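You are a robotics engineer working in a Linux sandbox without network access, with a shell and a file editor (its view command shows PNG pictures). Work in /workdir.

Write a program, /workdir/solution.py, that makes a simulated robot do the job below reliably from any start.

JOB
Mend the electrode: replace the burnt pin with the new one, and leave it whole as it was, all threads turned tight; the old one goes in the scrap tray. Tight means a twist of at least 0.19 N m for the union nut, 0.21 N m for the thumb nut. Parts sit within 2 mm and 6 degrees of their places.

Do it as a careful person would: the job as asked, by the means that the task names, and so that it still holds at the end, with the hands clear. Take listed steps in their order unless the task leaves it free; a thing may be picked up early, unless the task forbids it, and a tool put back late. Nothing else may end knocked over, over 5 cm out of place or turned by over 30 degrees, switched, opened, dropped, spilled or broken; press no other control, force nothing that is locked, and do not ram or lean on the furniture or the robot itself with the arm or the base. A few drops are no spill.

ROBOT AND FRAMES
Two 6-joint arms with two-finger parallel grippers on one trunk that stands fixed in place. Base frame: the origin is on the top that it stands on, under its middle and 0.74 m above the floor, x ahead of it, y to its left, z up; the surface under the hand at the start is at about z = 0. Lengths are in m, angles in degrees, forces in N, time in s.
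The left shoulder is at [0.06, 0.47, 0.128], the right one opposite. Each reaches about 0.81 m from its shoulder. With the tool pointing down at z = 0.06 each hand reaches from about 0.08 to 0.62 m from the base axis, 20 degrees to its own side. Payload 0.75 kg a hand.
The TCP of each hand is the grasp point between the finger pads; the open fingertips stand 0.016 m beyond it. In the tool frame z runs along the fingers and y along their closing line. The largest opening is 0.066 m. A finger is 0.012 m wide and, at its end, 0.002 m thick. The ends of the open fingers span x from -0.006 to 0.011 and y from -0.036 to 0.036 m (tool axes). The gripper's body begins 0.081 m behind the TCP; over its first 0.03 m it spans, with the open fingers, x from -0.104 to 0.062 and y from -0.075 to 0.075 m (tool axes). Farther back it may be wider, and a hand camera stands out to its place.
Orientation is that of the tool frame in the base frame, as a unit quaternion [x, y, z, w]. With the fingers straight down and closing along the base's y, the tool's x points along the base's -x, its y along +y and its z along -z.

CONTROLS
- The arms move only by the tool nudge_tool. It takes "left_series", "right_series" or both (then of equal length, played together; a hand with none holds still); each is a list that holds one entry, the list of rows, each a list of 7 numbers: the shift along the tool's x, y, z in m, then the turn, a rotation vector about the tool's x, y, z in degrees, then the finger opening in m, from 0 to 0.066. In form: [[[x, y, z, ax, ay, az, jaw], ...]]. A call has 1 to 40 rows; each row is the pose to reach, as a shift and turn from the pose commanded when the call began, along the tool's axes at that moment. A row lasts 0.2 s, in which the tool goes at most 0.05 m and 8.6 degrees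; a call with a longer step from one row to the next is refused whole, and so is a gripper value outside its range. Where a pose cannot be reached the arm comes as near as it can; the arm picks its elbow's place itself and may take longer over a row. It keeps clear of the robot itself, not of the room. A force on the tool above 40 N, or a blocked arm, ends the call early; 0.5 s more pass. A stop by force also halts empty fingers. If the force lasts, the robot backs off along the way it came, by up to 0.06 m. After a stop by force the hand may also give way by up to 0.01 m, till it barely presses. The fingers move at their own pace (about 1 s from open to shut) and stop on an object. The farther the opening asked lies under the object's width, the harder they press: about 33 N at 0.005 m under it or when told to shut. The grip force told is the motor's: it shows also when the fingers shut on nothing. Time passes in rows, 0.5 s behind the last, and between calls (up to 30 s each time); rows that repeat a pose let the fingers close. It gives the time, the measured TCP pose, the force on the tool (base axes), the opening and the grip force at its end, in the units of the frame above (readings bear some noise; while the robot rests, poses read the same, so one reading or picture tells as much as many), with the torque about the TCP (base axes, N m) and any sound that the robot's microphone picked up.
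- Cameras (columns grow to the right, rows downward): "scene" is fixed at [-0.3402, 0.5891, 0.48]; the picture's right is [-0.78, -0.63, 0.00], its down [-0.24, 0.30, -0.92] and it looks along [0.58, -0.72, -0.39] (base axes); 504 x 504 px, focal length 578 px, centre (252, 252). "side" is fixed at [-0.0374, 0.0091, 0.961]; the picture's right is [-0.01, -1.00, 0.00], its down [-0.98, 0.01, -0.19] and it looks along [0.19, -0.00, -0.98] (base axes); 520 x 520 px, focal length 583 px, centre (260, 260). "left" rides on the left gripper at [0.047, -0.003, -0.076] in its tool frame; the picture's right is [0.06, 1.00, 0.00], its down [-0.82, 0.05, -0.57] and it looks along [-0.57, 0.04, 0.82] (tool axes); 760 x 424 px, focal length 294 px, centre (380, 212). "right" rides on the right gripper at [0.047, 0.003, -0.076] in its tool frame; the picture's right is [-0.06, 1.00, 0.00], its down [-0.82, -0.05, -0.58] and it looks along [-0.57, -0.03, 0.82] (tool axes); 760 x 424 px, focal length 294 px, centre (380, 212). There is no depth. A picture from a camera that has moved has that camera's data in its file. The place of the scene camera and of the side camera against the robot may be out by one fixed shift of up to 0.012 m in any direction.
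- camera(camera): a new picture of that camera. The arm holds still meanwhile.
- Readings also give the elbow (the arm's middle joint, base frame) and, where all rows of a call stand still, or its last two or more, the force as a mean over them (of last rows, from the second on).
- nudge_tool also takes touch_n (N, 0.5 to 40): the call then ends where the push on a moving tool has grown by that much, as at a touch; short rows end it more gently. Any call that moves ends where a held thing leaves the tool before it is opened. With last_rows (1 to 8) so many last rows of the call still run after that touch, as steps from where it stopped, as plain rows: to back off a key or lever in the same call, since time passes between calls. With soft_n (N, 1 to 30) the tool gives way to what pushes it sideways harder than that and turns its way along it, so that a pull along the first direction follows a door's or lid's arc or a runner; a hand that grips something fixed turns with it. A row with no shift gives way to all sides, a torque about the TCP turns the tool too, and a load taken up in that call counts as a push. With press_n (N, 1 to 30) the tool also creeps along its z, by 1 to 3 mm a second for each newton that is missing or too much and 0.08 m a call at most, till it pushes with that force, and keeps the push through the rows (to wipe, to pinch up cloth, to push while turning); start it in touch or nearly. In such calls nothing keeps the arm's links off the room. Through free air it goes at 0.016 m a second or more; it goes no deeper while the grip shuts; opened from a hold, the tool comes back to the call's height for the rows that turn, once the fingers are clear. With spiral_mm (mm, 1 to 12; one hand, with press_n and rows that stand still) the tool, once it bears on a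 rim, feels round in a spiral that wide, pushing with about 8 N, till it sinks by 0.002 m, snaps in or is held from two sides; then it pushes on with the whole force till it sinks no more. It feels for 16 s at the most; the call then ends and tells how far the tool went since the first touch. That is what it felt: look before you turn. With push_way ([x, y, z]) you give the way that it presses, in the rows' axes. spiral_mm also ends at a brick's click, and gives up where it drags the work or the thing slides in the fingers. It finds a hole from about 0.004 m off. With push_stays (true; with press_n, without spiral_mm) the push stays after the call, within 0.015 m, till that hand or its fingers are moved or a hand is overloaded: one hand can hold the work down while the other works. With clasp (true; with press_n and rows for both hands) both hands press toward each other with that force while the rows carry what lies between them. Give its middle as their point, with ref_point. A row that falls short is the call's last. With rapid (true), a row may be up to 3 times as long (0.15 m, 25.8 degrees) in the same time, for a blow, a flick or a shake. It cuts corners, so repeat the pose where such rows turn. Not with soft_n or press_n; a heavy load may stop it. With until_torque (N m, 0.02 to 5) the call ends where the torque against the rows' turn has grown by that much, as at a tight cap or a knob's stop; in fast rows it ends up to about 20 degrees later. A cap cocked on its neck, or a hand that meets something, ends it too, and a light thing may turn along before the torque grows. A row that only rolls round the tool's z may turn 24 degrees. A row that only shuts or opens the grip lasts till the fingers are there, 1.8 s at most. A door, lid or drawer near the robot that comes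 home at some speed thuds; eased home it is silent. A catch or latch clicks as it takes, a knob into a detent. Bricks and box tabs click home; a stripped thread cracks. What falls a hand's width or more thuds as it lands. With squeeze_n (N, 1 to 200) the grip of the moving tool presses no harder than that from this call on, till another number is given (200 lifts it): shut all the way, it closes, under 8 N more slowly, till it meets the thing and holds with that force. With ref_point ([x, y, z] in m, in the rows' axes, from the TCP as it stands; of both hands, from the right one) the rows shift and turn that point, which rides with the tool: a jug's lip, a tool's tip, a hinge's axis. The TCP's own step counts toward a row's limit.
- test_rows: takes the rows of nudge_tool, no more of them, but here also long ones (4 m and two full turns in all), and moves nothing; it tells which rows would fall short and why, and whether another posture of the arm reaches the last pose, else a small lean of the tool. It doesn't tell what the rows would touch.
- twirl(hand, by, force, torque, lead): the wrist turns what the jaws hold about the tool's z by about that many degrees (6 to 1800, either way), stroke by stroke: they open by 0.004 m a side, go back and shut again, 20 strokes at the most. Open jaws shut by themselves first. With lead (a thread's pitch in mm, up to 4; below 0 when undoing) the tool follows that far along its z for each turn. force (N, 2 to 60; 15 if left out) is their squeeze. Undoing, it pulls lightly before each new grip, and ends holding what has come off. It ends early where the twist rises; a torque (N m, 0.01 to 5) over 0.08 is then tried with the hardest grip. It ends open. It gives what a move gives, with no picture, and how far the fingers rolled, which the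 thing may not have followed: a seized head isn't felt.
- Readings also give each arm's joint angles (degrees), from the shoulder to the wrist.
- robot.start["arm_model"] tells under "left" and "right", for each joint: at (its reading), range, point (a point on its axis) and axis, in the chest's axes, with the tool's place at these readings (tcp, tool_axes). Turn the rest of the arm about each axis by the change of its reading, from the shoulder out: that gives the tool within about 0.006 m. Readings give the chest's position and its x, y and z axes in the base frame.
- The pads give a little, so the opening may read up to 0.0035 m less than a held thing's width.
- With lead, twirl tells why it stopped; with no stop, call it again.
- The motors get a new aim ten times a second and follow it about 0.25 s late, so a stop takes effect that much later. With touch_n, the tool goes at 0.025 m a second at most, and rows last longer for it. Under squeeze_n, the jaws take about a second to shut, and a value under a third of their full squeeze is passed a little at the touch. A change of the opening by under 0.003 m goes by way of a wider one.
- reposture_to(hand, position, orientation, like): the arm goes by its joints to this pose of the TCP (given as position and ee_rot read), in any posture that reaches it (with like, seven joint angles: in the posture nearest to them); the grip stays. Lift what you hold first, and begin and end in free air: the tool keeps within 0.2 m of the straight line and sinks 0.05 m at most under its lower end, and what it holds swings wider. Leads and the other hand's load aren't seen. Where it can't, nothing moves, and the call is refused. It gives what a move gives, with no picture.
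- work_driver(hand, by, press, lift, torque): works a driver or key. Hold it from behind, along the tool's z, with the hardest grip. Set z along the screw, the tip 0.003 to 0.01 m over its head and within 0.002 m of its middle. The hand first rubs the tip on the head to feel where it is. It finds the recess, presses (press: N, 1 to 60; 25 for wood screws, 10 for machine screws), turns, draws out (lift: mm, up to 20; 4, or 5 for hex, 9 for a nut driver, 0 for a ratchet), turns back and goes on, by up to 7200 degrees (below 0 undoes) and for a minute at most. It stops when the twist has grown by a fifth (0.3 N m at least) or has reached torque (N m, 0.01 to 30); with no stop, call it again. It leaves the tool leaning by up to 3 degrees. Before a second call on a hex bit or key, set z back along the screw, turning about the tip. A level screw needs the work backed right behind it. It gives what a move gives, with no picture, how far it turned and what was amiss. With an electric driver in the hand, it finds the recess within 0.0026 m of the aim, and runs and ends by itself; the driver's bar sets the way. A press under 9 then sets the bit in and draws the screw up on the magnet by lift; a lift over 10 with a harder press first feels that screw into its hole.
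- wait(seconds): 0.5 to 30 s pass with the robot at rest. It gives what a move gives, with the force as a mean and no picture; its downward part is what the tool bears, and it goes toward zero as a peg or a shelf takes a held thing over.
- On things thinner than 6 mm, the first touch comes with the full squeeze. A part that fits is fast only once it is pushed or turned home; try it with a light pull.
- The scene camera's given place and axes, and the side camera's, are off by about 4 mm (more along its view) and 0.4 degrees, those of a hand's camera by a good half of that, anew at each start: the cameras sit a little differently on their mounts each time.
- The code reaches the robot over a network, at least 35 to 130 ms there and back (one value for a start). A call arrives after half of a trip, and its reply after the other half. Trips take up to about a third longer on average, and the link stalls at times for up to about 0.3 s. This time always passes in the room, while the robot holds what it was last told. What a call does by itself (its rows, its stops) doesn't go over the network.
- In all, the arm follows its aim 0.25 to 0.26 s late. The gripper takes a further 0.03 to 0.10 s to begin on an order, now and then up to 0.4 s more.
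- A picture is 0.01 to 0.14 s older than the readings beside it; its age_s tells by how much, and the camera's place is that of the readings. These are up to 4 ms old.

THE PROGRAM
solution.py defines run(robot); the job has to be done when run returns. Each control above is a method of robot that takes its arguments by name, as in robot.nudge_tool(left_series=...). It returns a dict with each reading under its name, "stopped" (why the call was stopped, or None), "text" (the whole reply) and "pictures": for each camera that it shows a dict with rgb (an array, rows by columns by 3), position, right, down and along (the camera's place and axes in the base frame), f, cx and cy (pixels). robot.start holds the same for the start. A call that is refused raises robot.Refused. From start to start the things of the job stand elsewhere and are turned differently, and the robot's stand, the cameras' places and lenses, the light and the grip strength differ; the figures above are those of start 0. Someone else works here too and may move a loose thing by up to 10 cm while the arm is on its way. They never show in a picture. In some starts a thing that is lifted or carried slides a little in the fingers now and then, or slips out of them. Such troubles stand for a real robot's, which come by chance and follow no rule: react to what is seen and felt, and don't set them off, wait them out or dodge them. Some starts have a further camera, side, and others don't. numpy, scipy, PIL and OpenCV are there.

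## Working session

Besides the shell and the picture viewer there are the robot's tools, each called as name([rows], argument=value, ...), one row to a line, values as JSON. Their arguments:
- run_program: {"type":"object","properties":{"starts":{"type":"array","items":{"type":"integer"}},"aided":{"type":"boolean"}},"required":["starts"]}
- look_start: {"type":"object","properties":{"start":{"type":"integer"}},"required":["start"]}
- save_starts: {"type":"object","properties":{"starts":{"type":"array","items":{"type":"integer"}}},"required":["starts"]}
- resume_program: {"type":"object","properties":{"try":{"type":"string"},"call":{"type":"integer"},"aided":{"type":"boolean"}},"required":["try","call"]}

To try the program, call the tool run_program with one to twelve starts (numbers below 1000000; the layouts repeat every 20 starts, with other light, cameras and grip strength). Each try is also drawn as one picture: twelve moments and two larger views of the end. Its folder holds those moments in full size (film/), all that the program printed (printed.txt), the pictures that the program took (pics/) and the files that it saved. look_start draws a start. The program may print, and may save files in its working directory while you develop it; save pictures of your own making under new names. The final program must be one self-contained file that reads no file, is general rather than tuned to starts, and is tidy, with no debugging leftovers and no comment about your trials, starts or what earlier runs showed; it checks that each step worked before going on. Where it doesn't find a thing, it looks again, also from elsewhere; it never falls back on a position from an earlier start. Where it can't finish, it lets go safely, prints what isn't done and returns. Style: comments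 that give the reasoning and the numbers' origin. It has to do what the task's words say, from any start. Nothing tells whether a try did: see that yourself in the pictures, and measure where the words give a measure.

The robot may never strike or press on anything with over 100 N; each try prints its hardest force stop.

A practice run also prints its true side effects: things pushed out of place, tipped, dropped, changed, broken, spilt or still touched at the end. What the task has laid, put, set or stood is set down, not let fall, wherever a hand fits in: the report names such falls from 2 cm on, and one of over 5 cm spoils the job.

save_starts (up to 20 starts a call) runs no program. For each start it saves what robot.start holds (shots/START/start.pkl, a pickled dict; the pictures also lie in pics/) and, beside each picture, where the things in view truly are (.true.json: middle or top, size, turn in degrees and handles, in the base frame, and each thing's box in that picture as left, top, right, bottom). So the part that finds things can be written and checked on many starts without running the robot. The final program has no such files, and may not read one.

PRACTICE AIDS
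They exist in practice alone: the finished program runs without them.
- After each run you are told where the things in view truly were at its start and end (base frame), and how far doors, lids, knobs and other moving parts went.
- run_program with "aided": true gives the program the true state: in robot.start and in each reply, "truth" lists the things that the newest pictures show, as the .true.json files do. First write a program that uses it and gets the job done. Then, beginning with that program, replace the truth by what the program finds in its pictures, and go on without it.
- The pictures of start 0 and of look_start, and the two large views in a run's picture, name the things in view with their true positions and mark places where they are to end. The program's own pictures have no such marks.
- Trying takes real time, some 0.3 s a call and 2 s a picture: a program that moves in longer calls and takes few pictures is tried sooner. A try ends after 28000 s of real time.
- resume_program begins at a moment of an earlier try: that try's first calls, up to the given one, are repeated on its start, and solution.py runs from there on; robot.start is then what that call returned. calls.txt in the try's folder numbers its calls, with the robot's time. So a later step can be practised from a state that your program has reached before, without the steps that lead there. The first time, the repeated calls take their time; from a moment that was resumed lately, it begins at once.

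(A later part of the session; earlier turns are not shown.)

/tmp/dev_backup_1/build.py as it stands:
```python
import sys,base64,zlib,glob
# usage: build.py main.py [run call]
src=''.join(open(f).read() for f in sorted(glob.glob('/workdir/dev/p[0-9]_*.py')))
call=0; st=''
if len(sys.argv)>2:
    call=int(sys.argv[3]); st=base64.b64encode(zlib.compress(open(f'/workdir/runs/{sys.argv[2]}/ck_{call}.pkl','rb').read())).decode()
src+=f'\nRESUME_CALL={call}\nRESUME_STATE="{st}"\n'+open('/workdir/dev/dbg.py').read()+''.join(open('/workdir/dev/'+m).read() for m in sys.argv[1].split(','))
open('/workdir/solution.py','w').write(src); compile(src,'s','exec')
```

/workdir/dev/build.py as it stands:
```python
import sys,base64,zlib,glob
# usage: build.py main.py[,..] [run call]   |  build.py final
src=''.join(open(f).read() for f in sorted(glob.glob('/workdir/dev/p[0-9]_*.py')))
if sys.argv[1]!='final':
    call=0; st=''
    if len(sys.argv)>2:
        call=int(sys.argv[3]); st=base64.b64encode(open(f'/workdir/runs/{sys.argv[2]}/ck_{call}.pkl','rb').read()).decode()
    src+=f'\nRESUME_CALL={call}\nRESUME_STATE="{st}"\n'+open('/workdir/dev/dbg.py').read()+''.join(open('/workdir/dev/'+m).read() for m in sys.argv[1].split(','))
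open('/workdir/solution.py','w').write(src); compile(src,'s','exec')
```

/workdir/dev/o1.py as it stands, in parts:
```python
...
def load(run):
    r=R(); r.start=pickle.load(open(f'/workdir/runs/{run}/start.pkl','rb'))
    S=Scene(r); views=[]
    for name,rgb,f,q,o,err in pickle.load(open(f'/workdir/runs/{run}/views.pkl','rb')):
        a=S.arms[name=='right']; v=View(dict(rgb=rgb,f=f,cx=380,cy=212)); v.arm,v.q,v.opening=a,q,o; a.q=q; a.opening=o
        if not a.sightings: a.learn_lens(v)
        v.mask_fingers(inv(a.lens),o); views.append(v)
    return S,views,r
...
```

run_program(starts=[209,206,212,213,214,45], aided=true)

```text
start 209: the program ran to its end; ended at 1008 s after 419 calls; force stops 0; side effects: none; picture: runs/043_start209/film.png
truly, at the start (base frame, m): new pin middle [0.21, -0.19, 0.037], turned -90.0 degrees; copper electrode face middle [0.15, 0.0, 0.074], turned -90.0 degrees; spatter guard middle [0.15, 0.0, 0.077], turned -90.0 degrees; union nut middle [0.15, 0.0, 0.061], turned -90.0 degrees; thumb nut middle [0.15, 0.058, 0.091], turned -90.0 degrees; thumb nut middle [0.15, -0.058, 0.091], turned -90.0 degrees; burnt pin middle [0.15, 0.0, 0.073], turned -90.0 degrees; scrap tray top [0.21, 0.26, 0.004], turned -87.0 degrees; leaflet middle [0.455, -0.013, 0.133], turned -107.0 degrees; scrap tray middle [0.21, 0.26, 0.014], turned -87.0 degrees
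truly, at the end (base frame, m): new pin middle [0.15, 0.0, 0.073], turned -97.0 degrees; copper electrode face middle [0.15, 0.0, 0.074], turned -97.0 degrees; spatter guard middle [0.15, 0.0, 0.077], turned -90.0 degrees; union nut middle [0.15, 0.0, 0.061], turned 68.0 degrees; thumb nut middle [0.15, 0.058, 0.091], turned 175.0 degrees; thumb nut middle [0.15, -0.058, 0.091], turned 168.0 degrees; burnt pin middle [0.207, 0.261, 0.037], turned -90.0 degrees; scrap tray top [0.21, 0.26, 0.004], turned -87.0 degrees; scrap tray middle [0.21, 0.26, 0.014], turned -87.0 degrees; leaflet middle [0.455, -0.013, 0.133], turned -107.0 degrees
0 retries; 0 searches; 418 1004s measure True 0.90 125 burnt pin at [207.4 261.7  37.1] tilt 0.3 err [0 | 419 1008s DONE | real 1577 cpu 53

start 206: the program ran to its end; ended at 1061 s after 457 calls; force stops 0; side effects: none; picture: runs/043_start206/film.png
truly, at the start (base frame, m): new pin middle [0.21, -0.19, 0.037], turned -90.0 degrees; copper electrode face middle [0.15, 0.0, 0.074], turned -90.0 degrees; spatter guard middle [0.15, 0.0, 0.077], turned -90.0 degrees; union nut middle [0.15, 0.0, 0.061], turned -90.0 degrees; thumb nut middle [0.15, 0.058, 0.091], turned -90.0 degrees; thumb nut middle [0.15, -0.058, 0.091], turned -90.0 degrees; burnt pin middle [0.15, 0.0, 0.073], turned -90.0 degrees; scrap tray top [0.21, 0.26, 0.004], turned -87.0 degrees; leaflet middle [0.464, -0.111, 0.133], turned -81.0 degrees; scrap tray middle [0.21, 0.26, 0.014], turned -87.0 degrees
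truly, at the end (base frame, m): new pin middle [0.15, 0.0, 0.073], turned -91.0 degrees; copper electrode face middle [0.15, 0.0, 0.074], turned -89.0 degrees; spatter guard middle [0.15, 0.0, 0.077], turned -90.0 degrees; union nut middle [0.15, 0.0, 0.061], turned 64.0 degrees; thumb nut middle [0.15, 0.058, 0.091], turned 173.0 degrees; thumb nut middle [0.15, -0.058, 0.091], turned 172.0 degrees; burnt pin middle [0.209, 0.261, 0.037], turned -93.0 degrees; scrap tray top [0.21, 0.26, 0.004], turned -87.0 degrees; scrap tray middle [0.21, 0.26, 0.014], turned -87.0 degrees; leaflet middle [0.464, -0.111, 0.133], turned -81.0 degrees
0 retries; 0 searches; 456 1057s measure True 0.92 125 burnt pin at [208.7 262.3  37.7] tilt 0.1 err [- | 457 1060s DONE | real 1620 cpu 65

start 212: the program ran to its end; ended at 1088 s after 466 calls; force stops 0; side effects: none; picture: runs/043_start212/film.png
truly, at the start (base frame, m): new pin middle [0.04, 0.19, 0.037], turned 90.0 degrees; copper electrode face middle [0.1, 0.0, 0.074], turned 90.0 degrees; spatter guard middle [0.1, 0.0, 0.077], turned 90.0 degrees; union nut middle [0.1, 0.0, 0.061], turned 90.0 degrees; thumb nut middle [0.1, -0.058, 0.091], turned 90.0 degrees; thumb nut middle [0.1, 0.058, 0.091], turned 90.0 degrees; burnt pin middle [0.1, 0.0, 0.073], turned 90.0 degrees; scrap tray top [0.04, -0.26, 0.004], turned 93.0 degrees; scrap tray middle [0.04, -0.26, 0.014], turned 93.0 degrees
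truly, at the end (base frame, m): new pin middle [0.1, 0.0, 0.073], turned 91.0 degrees; copper electrode face middle [0.1, 0.0, 0.074], turned 90.0 degrees; spatter guard middle [0.1, 0.0, 0.077], turned 90.0 degrees; union nut middle [0.1, 0.0, 0.061], turned -137.0 degrees; thumb nut middle [0.1, -0.058, 0.091], turned -47.0 degrees; thumb nut middle [0.1, 0.058, 0.091], turned -7.0 degrees; burnt pin middle [0.039, -0.26, 0.037], turned 91.0 degrees; scrap tray top [0.04, -0.26, 0.004], turned 93.0 degrees; scrap tray middle [0.04, -0.26, 0.014], turned 93.0 degrees
0 retries; 0 searches; 465 1084s measure True 0.93 152 burnt pin at [  38.3 -260.6   37.8] tilt 0.4 err | 466 1088s DONE | real 1706 cpu 60

start 213: the program ran to its end; ended at 1026 s after 431 calls; force stops 0; side effects: none; picture: runs/043_start213/film.png
truly, at the start (base frame, m): new pin middle [0.21, -0.19, 0.037], turned -90.0 degrees; copper electrode face middle [0.15, 0.0, 0.074], turned -90.0 degrees; spatter guard middle [0.15, 0.0, 0.077], turned -90.0 degrees; union nut middle [0.15, 0.0, 0.061], turned -90.0 degrees; thumb nut middle [0.15, 0.058, 0.091], turned -90.0 degrees; thumb nut middle [0.15, -0.058, 0.091], turned -90.0 degrees; burnt pin middle [0.15, 0.0, 0.073], turned -90.0 degrees; scrap tray top [0.21, 0.26, 0.004], turned -87.0 degrees; leaflet middle [0.358, -0.111, 0.133], turned -97.0 degrees; scrap tray middle [0.21, 0.26, 0.014], turned -87.0 degrees
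truly, at the end (base frame, m): new pin middle [0.15, 0.0, 0.073], turned -150.0 degrees; copper electrode face middle [0.15, 0.001, 0.074], turned -91.0 degrees; spatter guard middle [0.15, 0.0, 0.077], turned -90.0 degrees; union nut middle [0.15, 0.0, 0.061], turned 73.0 degrees; thumb nut middle [0.15, 0.058, 0.091], turned 171.0 degrees; thumb nut middle [0.15, -0.058, 0.091], turned 172.0 degrees; burnt pin middle [0.207, 0.263, 0.037], turned -91.0 degrees; scrap tray top [0.21, 0.26, 0.004], turned -87.0 degrees; scrap tray middle [0.21, 0.26, 0.014], turned -87.0 degrees; leaflet middle [0.358, -0.111, 0.133], turned -97.0 degrees
0 retries; 0 searches; 430 1023s measure True 0.90 126 burnt pin at [207.  263.4  38.6] tilt 0.1 err [0 | 431 1026s DONE | real 1613 cpu 58

start 214: the program ran to its end; ended at 1081 s after 458 calls; force stops 0; side effects: none; picture: runs/043_start214/film.png
truly, at the start (base frame, m): new pin middle [0.21, -0.19, 0.037], turned -90.0 degrees; copper electrode face middle [0.15, 0.0, 0.074], turned -90.0 degrees; spatter guard middle [0.15, 0.0, 0.077], turned -90.0 degrees; union nut middle [0.15, 0.0, 0.061], turned -90.0 degrees; thumb nut middle [0.15, 0.058, 0.091], turned -90.0 degrees; thumb nut middle [0.15, -0.058, 0.091], turned -90.0 degrees; burnt pin middle [0.15, 0.0, 0.073], turned -90.0 degrees; scrap tray top [0.152, 0.155, 0.004], turned -159.0 degrees; leaflet middle [0.377, 0.106, 0.133], turned -81.0 degrees; scrap tray middle [0.152, 0.155, 0.014], turned -159.0 degrees
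truly, at the end (base frame, m): new pin middle [0.15, 0.0, 0.073], turned -91.0 degrees; copper electrode face middle [0.15, 0.0, 0.074], turned -90.0 degrees; spatter guard middle [0.15, 0.0, 0.077], turned -90.0 degrees; union nut middle [0.15, 0.0, 0.061], turned 63.0 degrees; thumb nut middle [0.15, 0.058, 0.091], turned 114.0 degrees; thumb nut middle [0.15, -0.058, 0.091], turned 176.0 degrees; burnt pin middle [0.151, 0.155, 0.037], turned -90.0 degrees; scrap tray top [0.152, 0.155, 0.004], turned -159.0 degrees; scrap tray middle [0.152, 0.155, 0.014], turned -159.0 degrees; leaflet middle [0.377, 0.106, 0.133], turned -81.0 degrees
0 retries; 0 searches; 457 1077s measure True 0.91 125 burnt pin at [150.9 154.6  36.8] tilt 0.4 err [- | 458 1081s DONE | real 1690 cpu 60

start 45: the program ran to its end; ended at 1079 s after 431 calls; force stops 0; side effects: none; picture: runs/043_start45/film.png
truly, at the start (base frame, m): new pin middle [0.09, 0.19, 0.037], turned 90.0 degrees; copper electrode face middle [0.15, 0.0, 0.074], turned 90.0 degrees; spatter guard middle [0.15, 0.0, 0.077], turned 90.0 degrees; union nut middle [0.15, 0.0, 0.061], turned 90.0 degrees; thumb nut middle [0.15, -0.058, 0.091], turned 90.0 degrees; thumb nut middle [0.15, 0.058, 0.091], turned 90.0 degrees; burnt pin middle [0.15, 0.0, 0.073], turned 90.0 degrees; scrap tray top [0.09, -0.26, 0.004], turned 93.0 degrees; scrap tray middle [0.09, -0.26, 0.014], turned 93.0 degrees
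truly, at the end (base frame, m): new pin middle [0.15, 0.0, 0.073], turned 90.0 degrees; copper electrode face middle [0.15, 0.0, 0.074], turned 90.0 degrees; spatter guard middle [0.15, 0.0, 0.077], turned 90.0 degrees; union nut middle [0.15, 0.0, 0.061], turned -104.0 degrees; thumb nut middle [0.15, -0.058, 0.091], turned -13.0 degrees; thumb nut middle [0.15, 0.058, 0.091], turned -64.0 degrees; burnt pin middle [0.09, -0.261, 0.037], turned 89.0 degrees; scrap tray top [0.09, -0.26, 0.004], turned 93.0 degrees; scrap tray middle [0.09, -0.26, 0.014], turned 93.0 degrees
0 retries; 0 searches; 430 1075s measure True 0.97 125 burnt pin at [  89.3 -261.1   37.3] tilt 0.6 err | 431 1079s DONE | real 1653 cpu 55
```

```bash
cd /workdir && python3 dev/build.py final && cat > /tmp/carry2.py <<'EOF'
import sys,pickle,numpy as np
from scipy.spatial.transform import Rotation as R
def yaw(q):
    T=R.from_quat(q).as_matrix(); return np.degrees(np.arctan2(-T[0,1],T[1,1]))
for run in sys.argv[1:]:
    log=pickle.load(open(f'runs/{run}/log.pkl','rb')); print(run); prev={}; tprev=0; out=[]
    for n,name,k,r in log:
        if name!='nudge_tool': continue
        arm='left' if 'left_series' in k else 'right'; rows=k[arm+'_series'][0]
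        hold=rows[-1][6]==0 and r[arm+'_opening']>0.005
        p=np.array(r[arm+'_position'])*1000; y=yaw(r[arm+'_ee_rot'])
        if hold and arm in prev and np.hypot(*(p-prev[arm][0])[:2])>15:
            print(f"   {n:3d} {arm[0]} w{r[arm+'_opening']*1000:2.0f} rows {len(rows):2d} dt {r['clock']-tprev:4.1f} {prev[arm][0].round().astype(int)} {prev[arm][1]:4.0f} -> {p.round().astype(int)} {y:4.0f}")
        prev[arm]=(p,y); tprev=r['clock']
EOF
python3 /tmp/carry2.py 043_start209 043_start206 043_start212 043_start213 043_start214 043_start45
```

```text
043_start209
    58 l w27 rows 14 dt  5.7 [152  54 122]    1 -> [187 137  32]   30
    94 r w27 rows 14 dt  6.1 [147 -56 118]   -0 -> [ 110 -150   34]   27
   109 r w49 rows 14 dt  3.7 [144   4 126]   87 -> [256  -6  33]   87
   145 r w41 rows 16 dt  4.7 [148   3 145]   -0 -> [  50 -103   35]  -33
   161 r w23 rows 16 dt  4.5 [147   4 147]   -2 -> [ 160 -132   41]  -32
   181 r w15 rows 15 dt  4.3 [147   4 152]   -2 -> [ 212 -117   44]   -3
   198 l w 9 rows 20 dt  4.8 [151  -3 113]   -0 -> [212 260  82]   -1
   215 r w 9 rows 16 dt  4.0 [ 208 -186   72]   -2 -> [147   2 123]   -2
   235 r w15 rows 14 dt  3.7 [ 208 -117   48]   -2 -> [145   4 141]   -1
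   255 r w23 rows 16 dt  4.2 [ 161 -131   43]  -32 -> [148   2 144]   -2
   274 r w41 rows 16 dt  4.1 [  50 -102   38]  -33 -> [146   3 136]   -2
   312 r w49 rows 13 dt  3.4 [254  -4  33]   87 -> [145   5 137]   87
   329 r w27 rows 14 dt  3.8 [ 111 -147   40]   27 -> [147 -55 128]   -2
   381 l w26 rows 13 dt  3.5 [190 135  36]   30 -> [151  56 129]   -0
043_start206
    73 l w26 rows 14 dt  5.6 [160  64 122]   -0 -> [196 144  34]   29
   112 r w26 rows 14 dt  5.9 [146 -62 126]   -8 -> [ 104 -146   37]   19
   131 r w49 rows 15 dt  3.9 [146   0 131]   86 -> [262 -45  37]   84
   165 r w41 rows 16 dt  4.8 [147  -4 147]   -7 -> [  50 -107   39]  -41
   186 r w23 rows 16 dt  4.5 [147  -4 154]   -8 -> [ 155 -134   44]  -41
   208 r w15 rows 15 dt  4.3 [148  -4 159]   -8 -> [ 207 -134   47]  -10
   228 l w 9 rows 20 dt  4.8 [161   4 117]   -0 -> [217 270  82]   -1
   248 r w 9 rows 16 dt  4.0 [ 205 -191   75]  -10 -> [146  -5 130]   -8
   268 r w15 rows 15 dt  3.9 [ 207 -131   52]  -10 -> [147  -5 149]   -8
   285 r w23 rows 17 dt  4.3 [ 156 -131   47]  -40 -> [148  -5 141]   -8
   306 r w41 rows 16 dt  4.0 [  48 -109   41]  -41 -> [146  -5 143]   -8
   343 r w49 rows 15 dt  3.7 [260 -45  36]   84 -> [143   0 139]   85
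   363 r w26 rows 13 dt  3.4 [ 105 -147   43]   19 -> [146 -61 133]   -9
   414 l w26 rows 14 dt  3.6 [197 145  38]   29 -> [161  65 125]   -1
043_start212
    63 r w27 rows 14 dt  5.4 [101 -59 120]    1 -> [ 147 -130   34]  -30
    99 l w26 rows 14 dt  5.4 [107  67 116]    0 -> [144 144  32]   30
   117 l w49 rows 14 dt  3.6 [105   4 125]  -91 -> [215  14  32]  -92
   162 l w41 rows 17 dt  5.8 [107   5 143]    0 -> [204 135  33]    0
   188 l w23 rows 16 dt  5.9 [108   4 146]    0 -> [ 28 133  38]   30
   204 l w15 rows 15 dt  5.1 [107   6 148]    0 -> [ 86 141  40]  -30
   227 r w 9 rows 20 dt  4.9 [101   0 108]    0 -> [  40 -264   82]    1
   248 l w 9 rows 16 dt  4.1 [ 48 198  68]    0 -> [106   6 114]    0
   268 l w15 rows 16 dt  4.2 [ 86 142  46]  -30 -> [106   6 141]    0
   288 l w23 rows 15 dt  4.0 [ 28 134  41]   30 -> [107   5 139]    0
   312 l w41 rows 15 dt  3.8 [204 135  37]    0 -> [109   6 132]    0
   356 l w49 rows 13 dt  3.3 [214  12  31]  -91 -> [105   3 133]  -91
   376 l w26 rows 13 dt  3.4 [144 147  38]   30 -> [106  64 126]    0
   422 r w26 rows 14 dt  3.6 [ 148 -134   36]  -30 -> [102 -58 122]    0
043_start213
    61 l w27 rows 14 dt  5.4 [150  51 119]    0 -> [183 134  30]   29
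    99 r w27 rows 14 dt  6.0 [159 -66 119]    3 -> [  90 -134   35]    2
   112 r w49 rows 21 dt  5.4 [157  -6 123]   90 -> [  21 -175   32]   90
   154 r w41 rows 16 dt  4.9 [159  -7 142]    3 -> [ 147 -162   34]   32
   174 r w23 rows 19 dt  5.2 [162  -8 149]    2 -> [ 101 -194   38]    2
   192 r w15 rows 18 dt  5.4 [159  -7 151]    2 -> [ 160 -220   40]    2
   207 l w 9 rows 20 dt  4.8 [149  -8 109]   -1 -> [211 256  80]   -1
   224 r w 9 rows 15 dt  3.8 [ 216 -194   73]   62 -> [160  -8 118]   32
   243 r w15 rows 18 dt  4.4 [ 160 -220   48]    2 -> [160  -8 147]    2
   262 r w23 rows 17 dt  4.3 [ 100 -193   45]    2 -> [160  -9 137]    2
   280 r w41 rows 15 dt  3.9 [ 148 -158   39]   32 -> [158  -8 131]    2
   317 r w49 rows 18 dt  4.5 [  20 -174   37]   90 -> [157  -6 130]   89
   339 r w27 rows 12 dt  3.3 [  89 -133   40]    2 -> [158 -68 121]    2
   388 l w26 rows 13 dt  3.4 [184 133  32]   29 -> [148  51 126]   -0
043_start214
    60 l w27 rows 16 dt  5.5 [160  67 121]    1 -> [ 50 122  32]   30
   100 r w26 rows 14 dt  6.7 [159 -61 120]    3 -> [  81 -124   34]    2
   116 r w49 rows 20 dt  5.3 [156  -1 123]   90 -> [ 129 -220   31]   91
   159 r w41 rows 16 dt  4.4 [158  -4 142]    3 -> [ 254 -111   35]  -28
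   179 r w23 rows 15 dt  4.5 [159  -4 150]    1 -> [ 188 -134   38]  -28
   196 r w15 rows 16 dt  6.7 [160  -2 152]    1 -> [  32 -129   42]  -28
   217 l w 9 rows 17 dt  4.2 [157   7 116]    0 -> [160 166  82]   -0
   235 r w 9 rows 16 dt  4.1 [ 217 -193   75]    2 -> [158  -1 126]    1
   257 r w15 rows 16 dt  4.0 [  31 -122   49]  -28 -> [158  -2 150]    1
   278 r w23 rows 15 dt  3.9 [ 187 -131   44]  -28 -> [160  -2 144]    1
   298 r w41 rows 16 dt  4.1 [ 255 -108   38]  -28 -> [157  -1 139]    1
   338 r w49 rows 19 dt  4.7 [ 130 -219   38]   91 -> [157   0 134]   91
   369 r w26 rows 13 dt  3.5 [  80 -121   39]    2 -> [158 -62 122]    2
   416 l w26 rows 15 dt  3.8 [ 49 121  36]   30 -> [159  67 128]    0
043_start45
    60 r w27 rows 14 dt  5.2 [155 -62 122]    1 -> [ 188 -145   35]  -31
   105 l w26 rows 14 dt  4.6 [157  63 122]    0 -> [188 147  37]   31
   121 l w49 rows 14 dt  3.8 [154   2 127]  -90 -> [267  15  36]  -90
   153 l w41 rows 16 dt  4.9 [156   6 148]   -0 -> [ 62 117  39]   30
   170 l w24 rows 16 dt  4.6 [156   5 153]    0 -> [235 127  42]    1
   186 l w15 rows 15 dt  5.1 [157   5 157]    0 -> [126 135  46]  -30
   203 r w 9 rows 21 dt  5.2 [155  -4 113]   -1 -> [  95 -266   83]   -1
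   223 l w 9 rows 17 dt  4.3 [ 97 195  73]    1 -> [156   4 126]    0
   241 l w15 rows 14 dt  3.9 [130 134  51]  -29 -> [156   5 147]    0
   259 l w23 rows 16 dt  4.1 [237 126  46]    1 -> [156   7 142]    0
   280 l w41 rows 16 dt  4.1 [ 61 117  41]   31 -> [156   5 141]    0
   316 l w49 rows 14 dt  3.7 [265  13  38]  -90 -> [155   2 142]  -91
   337 l w26 rows 14 dt  3.8 [188 146  40]   30 -> [157  64 126]    0
   385 r w27 rows 14 dt  3.7 [ 190 -143   36]  -31 -> [155 -63 124]   -1
```

```bash
cd /workdir && python3 dev/build.py final && cp solution.py dev/final_v4.txt && cat /tmp/l.py | head -30; python3 /tmp/l.py; awk 'length>120' solution.py | head; grep -n "RESUME\|Spy\|truth" solution.py | head
```

```text
import pickle,sys
run,arm,a,b=sys.argv[1:5]
L=pickle.load(open(f'/workdir/runs/{run}/log.pkl','rb'))
for n,name,k,r in L:
    if int(a)<=n<=int(b) and name=='nudge_tool': print(n,{a:(b if 'series' not in a else len(b[0])) for a,b in k.items()},r[arm+'_position'],r[arm+'_joint angles'],r[arm+'_force'],r[arm+'_opening'],(r['stopped'] or '')[:20])
Traceback (most recent call last):
  File "/tmp/l.py", line 2, in <module>
    run,arm,a,b=sys.argv[1:5]
    ^^^^^^^^^^^
ValueError: not enough values to unpack (expected 4, got 0)
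```

run_program(starts=[217,218,219,220,221,222,224,225,226,227,228,229])

```text
start 217: the program ran to its end; ended at 1043 s after 429 calls; force stops 0; side effects: none; picture: runs/044_start217/film.png
truly, at the start (base frame, m): new pin middle [0.04, 0.19, 0.037], turned 90.0 degrees; copper electrode face middle [0.1, 0.0, 0.074], turned 90.0 degrees; spatter guard middle [0.1, 0.0, 0.077], turned 90.0 degrees; union nut middle [0.1, 0.0, 0.061], turned 90.0 degrees; thumb nut middle [0.1, -0.058, 0.091], turned 90.0 degrees; thumb nut middle [0.1, 0.058, 0.091], turned 90.0 degrees; burnt pin middle [0.1, 0.0, 0.073], turned 90.0 degrees; scrap tray top [0.04, -0.26, 0.004], turned 93.0 degrees; scrap tray middle [0.04, -0.26, 0.014], turned 93.0 degrees
truly, at the end (base frame, m): new pin middle [0.1, 0.0, 0.073], turned 90.0 degrees; copper electrode face middle [0.1, 0.0, 0.074], turned 90.0 degrees; spatter guard middle [0.1, 0.0, 0.077], turned 90.0 degrees; union nut middle [0.1, 0.0, 0.061], turned -107.0 degrees; thumb nut middle [0.1, -0.058, 0.091], turned -66.0 degrees; thumb nut middle [0.1, 0.058, 0.091], turned 0.0 degrees; burnt pin middle [0.04, -0.261, 0.037], turned 91.0 degrees; scrap tray top [0.04, -0.259, 0.004], turned 93.0 degrees; scrap tray middle [0.04, -0.259, 0.014], turned 93.0 degrees; leaflet middle [-0.202, -0.12, 0.133], turned 79.0 degrees
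The electrode is mended, and the burnt pin is in the scrap tray.

start 218: the program ran to its end; ended at 1119 s after 473 calls; force stops 0; side effects: none; picture: runs/044_start218/film.png
truly, at the start (base frame, m): new pin middle [0.21, -0.19, 0.037], turned -90.0 degrees; copper electrode face middle [0.15, 0.0, 0.074], turned -90.0 degrees; spatter guard middle [0.15, 0.0, 0.077], turned -90.0 degrees; union nut middle [0.15, 0.0, 0.061], turned -90.0 degrees; thumb nut middle [0.15, 0.058, 0.091], turned -90.0 degrees; thumb nut middle [0.15, -0.058, 0.091], turned -90.0 degrees; burnt pin middle [0.15, 0.0, 0.073], turned -90.0 degrees; scrap tray top [0.21, 0.26, 0.004], turned -87.0 degrees; leaflet middle [0.44, -0.052, 0.133], turned -74.0 degrees; scrap tray middle [0.21, 0.26, 0.014], turned -87.0 degrees
truly, at the end (base frame, m): new pin middle [0.15, 0.0, 0.073], turned -90.0 degrees; copper electrode face middle [0.15, 0.0, 0.074], turned -90.0 degrees; spatter guard middle [0.15, 0.0, 0.077], turned -90.0 degrees; union nut middle [0.15, 0.0, 0.061], turned 34.0 degrees; thumb nut middle [0.15, 0.058, 0.091], turned 145.0 degrees; thumb nut middle [0.15, -0.058, 0.091], turned 170.0 degrees; burnt pin middle [0.209, 0.261, 0.037], turned -91.0 degrees; scrap tray top [0.21, 0.26, 0.004], turned -87.0 degrees; scrap tray middle [0.21, 0.26, 0.014], turned -87.0 degrees; leaflet middle [0.44, -0.052, 0.133], turned -74.0 degrees
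The electrode is mended, and the burnt pin is in the scrap tray.

start 219: the program ran to its end; ended at 1470 s after 550 calls; force stops 0; side effects: none; picture: runs/044_start219/film.png
truly, at the start (base frame, m): new pin middle [0.21, -0.19, 0.037], turned -90.0 degrees; copper electrode face middle [0.15, 0.0, 0.074], turned -90.0 degrees; spatter guard middle [0.15, 0.0, 0.077], turned -90.0 degrees; union nut middle [0.15, 0.0, 0.061], turned -90.0 degrees; thumb nut middle [0.15, 0.058, 0.091], turned -90.0 degrees; thumb nut middle [0.15, -0.058, 0.091], turned -90.0 degrees; burnt pin middle [0.15, 0.0, 0.073], turned -90.0 degrees; scrap tray top [0.21, 0.26, 0.004], turned -87.0 degrees; leaflet middle [0.485, 0.033, 0.133], turned -102.0 degrees; scrap tray middle [0.21, 0.26, 0.014], turned -87.0 degrees
truly, at the end (base frame, m): new pin middle [0.15, 0.0, 0.073], turned -90.0 degrees; copper electrode face middle [0.15, 0.0, 0.074], turned -89.0 degrees; spatter guard middle [0.15, 0.0, 0.077], turned -90.0 degrees; union nut middle [0.15, 0.0, 0.061], turned 10.0 degrees; thumb nut middle [0.15, 0.058, 0.091], turned 174.0 degrees; thumb nut middle [0.15, -0.058, 0.091], turned 167.0 degrees; burnt pin middle [0.208, 0.263, 0.037], turned -135.0 degrees; scrap tray top [0.21, 0.26, 0.004], turned -87.0 degrees; scrap tray middle [0.21, 0.26, 0.014], turned -87.0 degrees
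The electrode is mended, and the burnt pin is in the scrap tray.

start 220: the program ran to its end; ended at 1132 s after 477 calls; force stops 0; side effects: none; picture: runs/044_start220/film.png
truly, at the start (base frame, m): new pin middle [0.21, -0.19, 0.037], turned -90.0 degrees; copper electrode face middle [0.15, 0.0, 0.074], turned -90.0 degrees; spatter guard middle [0.15, 0.0, 0.077], turned -90.0 degrees; union nut middle [0.15, 0.0, 0.061], turned -90.0 degrees; thumb nut middle [0.15, 0.058, 0.091], turned -90.0 degrees; thumb nut middle [0.15, -0.058, 0.091], turned -90.0 degrees; burnt pin middle [0.15, 0.0, 0.073], turned -90.0 degrees; scrap tray top [0.21, 0.26, 0.004], turned -87.0 degrees; leaflet middle [0.455, 0.018, 0.133], turned -79.0 degrees; scrap tray middle [0.21, 0.26, 0.014], turned -87.0 degrees
truly, at the end (base frame, m): new pin middle [0.15, 0.0, 0.073], turned -90.0 degrees; copper electrode face middle [0.15, 0.0, 0.074], turned -89.0 degrees; spatter guard middle [0.15, 0.0, 0.077], turned -90.0 degrees; union nut middle [0.15, 0.0, 0.061], turned 46.0 degrees; thumb nut middle [0.15, 0.058, 0.091], turned 175.0 degrees; thumb nut middle [0.15, -0.058, 0.091], turned 117.0 degrees; burnt pin middle [0.207, 0.262, 0.037], turned -97.0 degrees; scrap tray top [0.21, 0.26, 0.004], turned -87.0 degrees; scrap tray middle [0.21, 0.26, 0.014], turned -87.0 degrees; leaflet middle [0.455, 0.018, 0.133], turned -79.0 degrees
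The electrode is mended, and the burnt pin is in the scrap tray.

start 221: the program ran to its end; ended at 1106 s after 481 calls; force stops 0; side effects: none; picture: runs/044_start221/film.png
truly, at the start (base frame, m): new pin middle [0.04, 0.19, 0.037], turned 90.0 degrees; copper electrode face middle [0.1, 0.0, 0.074], turned 90.0 degrees; spatter guard middle [0.1, 0.0, 0.077], turned 90.0 degrees; union nut middle [0.1, 0.0, 0.061], turned 90.0 degrees; thumb nut middle [0.1, -0.058, 0.091], turned 90.0 degrees; thumb nut middle [0.1, 0.058, 0.091], turned 90.0 degrees; burnt pin middle [0.1, 0.0, 0.073], turned 90.0 degrees; scrap tray top [0.04, -0.26, 0.004], turned 93.0 degrees; scrap tray middle [0.04, -0.26, 0.014], turned 93.0 degrees
truly, at the end (base frame, m): new pin middle [0.1, 0.0, 0.073], turned 89.0 degrees; copper electrode face middle [0.1, 0.0, 0.074], turned 90.0 degrees; spatter guard middle [0.1, 0.0, 0.077], turned 90.0 degrees; union nut middle [0.1, 0.0, 0.061], turned -115.0 degrees; thumb nut middle [0.1, -0.058, 0.091], turned -4.0 degrees; thumb nut middle [0.1, 0.058, 0.091], turned -11.0 degrees; burnt pin middle [0.04, -0.261, 0.037], turned 87.0 degrees; scrap tray top [0.04, -0.26, 0.004], turned 93.0 degrees; scrap tray middle [0.04, -0.26, 0.014], turned 93.0 degrees
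The electrode is mended, and the burnt pin is in the scrap tray.

start 222: the program ran to its end; ended at 1132 s after 476 calls; force stops 0; side effects: none; picture: runs/044_start222/film.png
truly, at the start (base frame, m): new pin middle [0.21, -0.19, 0.037], turned -90.0 degrees; copper electrode face middle [0.15, 0.0, 0.074], turned -90.0 degrees; spatter guard middle [0.15, 0.0, 0.077], turned -90.0 degrees; union nut middle [0.15, 0.0, 0.061], turned -90.0 degrees; thumb nut middle [0.15, 0.058, 0.091], turned -90.0 degrees; thumb nut middle [0.15, -0.058, 0.091], turned -90.0 degrees; burnt pin middle [0.15, 0.0, 0.073], turned -90.0 degrees; scrap tray top [0.21, 0.26, 0.004], turned -87.0 degrees; leaflet middle [0.452, 0.028, 0.133], turned -92.0 degrees; scrap tray middle [0.21, 0.26, 0.014], turned -87.0 degrees
truly, at the end (base frame, m): new pin middle [0.15, 0.0, 0.073], turned -90.0 degrees; copper electrode face middle [0.15, 0.0, 0.074], turned -90.0 degrees; spatter guard middle [0.15, 0.0, 0.077], turned -90.0 degrees; union nut middle [0.15, 0.0, 0.061], turned 55.0 degrees; thumb nut middle [0.15, 0.058, 0.091], turned 172.0 degrees; thumb nut middle [0.15, -0.058, 0.091], turned 119.0 degrees; burnt pin middle [0.209, 0.259, 0.037], turned -83.0 degrees; scrap tray top [0.21, 0.26, 0.004], turned -87.0 degrees; scrap tray middle [0.21, 0.26, 0.014], turned -87.0 degrees; leaflet middle [0.452, 0.028, 0.133], turned -92.0 degrees
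The electrode is mended, and the burnt pin is in the scrap tray.

start 224: the program ran to its end; ended at 1078 s after 448 calls; force stops 0; side effects: none; picture: runs/044_start224/film.png
truly, at the start (base frame, m): new pin middle [0.21, -0.19, 0.037], turned -90.0 degrees; copper electrode face middle [0.15, 0.0, 0.074], turned -90.0 degrees; spatter guard middle [0.15, 0.0, 0.077], turned -90.0 degrees; union nut middle [0.15, 0.0, 0.061], turned -90.0 degrees; thumb nut middle [0.15, 0.058, 0.091], turned -90.0 degrees; thumb nut middle [0.15, -0.058, 0.091], turned -90.0 degrees; burnt pin middle [0.15, 0.0, 0.073], turned -90.0 degrees; scrap tray top [0.21, 0.26, 0.004], turned -87.0 degrees; leaflet middle [0.396, -0.038, 0.133], turned -91.0 degrees; scrap tray middle [0.21, 0.26, 0.014], turned -87.0 degrees
truly, at the end (base frame, m): new pin middle [0.15, 0.0, 0.073], turned -91.0 degrees; copper electrode face middle [0.15, 0.0, 0.074], turned -92.0 degrees; spatter guard middle [0.15, 0.0, 0.077], turned -90.0 degrees; union nut middle [0.15, 0.0, 0.061], turned 94.0 degrees; thumb nut middle [0.15, 0.058, 0.091], turned 156.0 degrees; thumb nut middle [0.15, -0.058, 0.091], turned 176.0 degrees; burnt pin middle [0.208, 0.262, 0.037], turned -99.0 degrees; scrap tray top [0.21, 0.26, 0.004], turned -87.0 degrees; scrap tray middle [0.21, 0.26, 0.014], turned -87.0 degrees; leaflet middle [0.396, -0.038, 0.133], turned -91.0 degrees
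The electrode is mended, and the burnt pin is in the scrap tray.

start 225: the program ran to its end; ended at 1073 s after 429 calls; force stops 0; side effects: none; picture: runs/044_start225/film.png
truly, at the start (base frame, m): new pin middle [0.09, 0.19, 0.037], turned 90.0 degrees; copper electrode face middle [0.15, 0.0, 0.074], turned 90.0 degrees; spatter guard middle [0.15, 0.0, 0.077], turned 90.0 degrees; union nut middle [0.15, 0.0, 0.061], turned 90.0 degrees; thumb nut middle [0.15, -0.058, 0.091], turned 90.0 degrees; thumb nut middle [0.15, 0.058, 0.091], turned 90.0 degrees; burnt pin middle [0.15, 0.0, 0.073], turned 90.0 degrees; scrap tray top [0.09, -0.26, 0.004], turned 93.0 degrees; scrap tray middle [0.09, -0.26, 0.014], turned 93.0 degrees
truly, at the end (base frame, m): new pin middle [0.15, 0.0, 0.073], turned 90.0 degrees; copper electrode face middle [0.15, 0.0, 0.074], turned 90.0 degrees; spatter guard middle [0.15, 0.0, 0.077], turned 90.0 degrees; union nut middle [0.15, 0.0, 0.061], turned -159.0 degrees; thumb nut middle [0.15, -0.058, 0.091], turned -34.0 degrees; thumb nut middle [0.15, 0.058, 0.091], turned -7.0 degrees; burnt pin middle [0.089, -0.262, 0.037], turned 89.0 degrees; scrap tray top [0.09, -0.26, 0.004], turned 93.0 degrees; scrap tray middle [0.09, -0.26, 0.014], turned 93.0 degrees
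The electrode is mended, and the burnt pin is in the scrap tray.

start 226: the program ran to its end; ended at 1009 s after 435 calls; force stops 0; side effects: none; picture: runs/044_start226/film.png
truly, at the start (base frame, m): new pin middle [0.21, -0.19, 0.037], turned -90.0 degrees; copper electrode face middle [0.15, 0.0, 0.074], turned -90.0 degrees; spatter guard middle [0.15, 0.0, 0.077], turned -90.0 degrees; union nut middle [0.15, 0.0, 0.061], turned -90.0 degrees; thumb nut middle [0.15, 0.058, 0.091], turned -90.0 degrees; thumb nut middle [0.15, -0.058, 0.091], turned -90.0 degrees; burnt pin middle [0.15, 0.0, 0.073], turned -90.0 degrees; scrap tray top [0.21, 0.26, 0.004], turned -87.0 degrees; leaflet middle [0.464, -0.111, 0.133], turned -81.0 degrees; scrap tray middle [0.21, 0.26, 0.014], turned -87.0 degrees
truly, at the end (base frame, m): new pin middle [0.15, 0.0, 0.073], turned -89.0 degrees; copper electrode face middle [0.15, 0.0, 0.074], turned -90.0 degrees; spatter guard middle [0.15, 0.0, 0.077], turned -90.0 degrees; union nut middle [0.15, 0.0, 0.061], turned 67.0 degrees; thumb nut middle [0.15, 0.058, 0.091], turned 173.0 degrees; thumb nut middle [0.15, -0.058, 0.091], turned 176.0 degrees; burnt pin middle [0.207, 0.263, 0.037], turned -96.0 degrees; scrap tray top [0.21, 0.26, 0.004], turned -87.0 degrees; scrap tray middle [0.21, 0.26, 0.014], turned -87.0 degrees; leaflet middle [0.464, -0.111, 0.133], turned -81.0 degrees
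The electrode is mended, and the burnt pin is in the scrap tray.

start 227: the program ran to its end; ended at 1794 s after 765 calls; force stops 0; side effects: none; picture: runs/044_start227/film.png
truly, at the start (base frame, m): new pin middle [0.21, -0.19, 0.037], turned -90.0 degrees; copper electrode face middle [0.15, 0.0, 0.074], turned -90.0 degrees; spatter guard middle [0.15, 0.0, 0.077], turned -90.0 degrees; union nut middle [0.15, 0.0, 0.061], turned -90.0 degrees; thumb nut middle [0.15, 0.058, 0.091], turned -90.0 degrees; thumb nut middle [0.15, -0.058, 0.091], turned -90.0 degrees; burnt pin middle [0.15, 0.0, 0.073], turned -90.0 degrees; scrap tray top [0.21, 0.26, 0.004], turned -87.0 degrees; leaflet middle [0.388, -0.088, 0.133], turned -102.0 degrees; scrap tray middle [0.21, 0.26, 0.014], turned -87.0 degrees
truly, at the end (base frame, m): new pin middle [0.15, 0.0, 0.073], turned -149.0 degrees; copper electrode face middle [0.15, 0.0, 0.074], turned -90.0 degrees; spatter guard middle [0.039, -0.149, 0.005], turned -90.0 degrees; union nut middle [0.15, 0.0, 0.061], turned 68.0 degrees; thumb nut middle [0.186, 0.141, 0.009], turned -138.0 degrees; thumb nut middle [0.138, -0.132, 0.009], turned -173.0 degrees; burnt pin middle [0.211, 0.262, 0.037], turned -97.0 degrees; scrap tray top [0.21, 0.26, 0.004], turned -87.0 degrees; scrap tray middle [0.21, 0.26, 0.014], turned -87.0 degrees; leaflet middle [0.388, -0.088, 0.133], turned -102.0 degrees
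the spatter guard slipped out of the right hand; trying again
the spatter guard will not stand; trying again
the spatter guard will not stand; trying again
the spatter guard will not stand; trying again
the spatter guard slipped out of the right hand; trying again
Stopped: gave up on the spatter guard. Not done: install spatter guard, install thumb nut, install thumb nut, scrap burnt pin.

start 228: the program ran to its end; ended at 1082 s after 452 calls; force stops 0; side effects: none; picture: runs/044_start228/film.png
truly, at the start (base frame, m): new pin middle [0.09, 0.19, 0.037], turned 90.0 degrees; copper electrode face middle [0.15, 0.0, 0.074], turned 90.0 degrees; spatter guard middle [0.15, 0.0, 0.077], turned 90.0 degrees; union nut middle [0.15, 0.0, 0.061], turned 90.0 degrees; thumb nut middle [0.15, -0.058, 0.091], turned 90.0 degrees; thumb nut middle [0.15, 0.058, 0.091], turned 90.0 degrees; burnt pin middle [0.15, 0.0, 0.073], turned 90.0 degrees; scrap tray top [0.09, -0.26, 0.004], turned 93.0 degrees; scrap tray middle [0.09, -0.26, 0.014], turned 93.0 degrees
truly, at the end (base frame, m): new pin middle [0.15, 0.0, 0.073], turned 91.0 degrees; copper electrode face middle [0.15, 0.0, 0.074], turned 60.0 degrees; spatter guard middle [0.15, 0.0, 0.077], turned 90.0 degrees; union nut middle [0.15, 0.0, 0.061], turned -108.0 degrees; thumb nut middle [0.15, -0.058, 0.091], turned -25.0 degrees; thumb nut middle [0.15, 0.058, 0.091], turned -13.0 degrees; burnt pin middle [0.09, -0.262, 0.037], turned 89.0 degrees; scrap tray top [0.09, -0.26, 0.004], turned 93.0 degrees; scrap tray middle [0.09, -0.26, 0.014], turned 93.0 degrees
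The electrode is mended, and the burnt pin is in the scrap tray.

start 229: the program ran to its end; ended at 1232 s after 497 calls; force stops 0; side effects: none; picture: runs/044_start229/film.png
truly, at the start (base frame, m): new pin middle [0.21, -0.19, 0.037], turned -90.0 degrees; copper electrode face middle [0.15, 0.0, 0.074], turned -90.0 degrees; spatter guard middle [0.15, 0.0, 0.077], turned -90.0 degrees; union nut middle [0.15, 0.0, 0.061], turned -90.0 degrees; thumb nut middle [0.15, 0.058, 0.091], turned -90.0 degrees; thumb nut middle [0.15, -0.058, 0.091], turned -90.0 degrees; burnt pin middle [0.15, 0.0, 0.073], turned -90.0 degrees; scrap tray top [0.21, 0.26, 0.004], turned -87.0 degrees; leaflet middle [0.455, -0.013, 0.133], turned -107.0 degrees; scrap tray middle [0.21, 0.26, 0.014], turned -87.0 degrees
truly, at the end (base frame, m): new pin middle [0.15, 0.0, 0.073], turned -90.0 degrees; copper electrode face middle [0.15, 0.0, 0.074], turned -89.0 degrees; spatter guard middle [0.15, 0.0, 0.077], turned -90.0 degrees; union nut middle [0.15, 0.0, 0.061], turned 37.0 degrees; thumb nut middle [0.15, 0.058, 0.091], turned -167.0 degrees; thumb nut middle [0.15, -0.058, 0.091], turned 116.0 degrees; burnt pin middle [0.212, 0.272, 0.037], turned -86.0 degrees; scrap tray top [0.213, 0.271, 0.004], turned -90.0 degrees; scrap tray middle [0.213, 0.271, 0.014], turned -90.0 degrees; leaflet middle [0.455, -0.013, 0.133], turned -107.0 degrees
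the thumb nut slipped out of the left hand; trying again
The electrode is mended, and the burnt pin is in the scrap tray.
```

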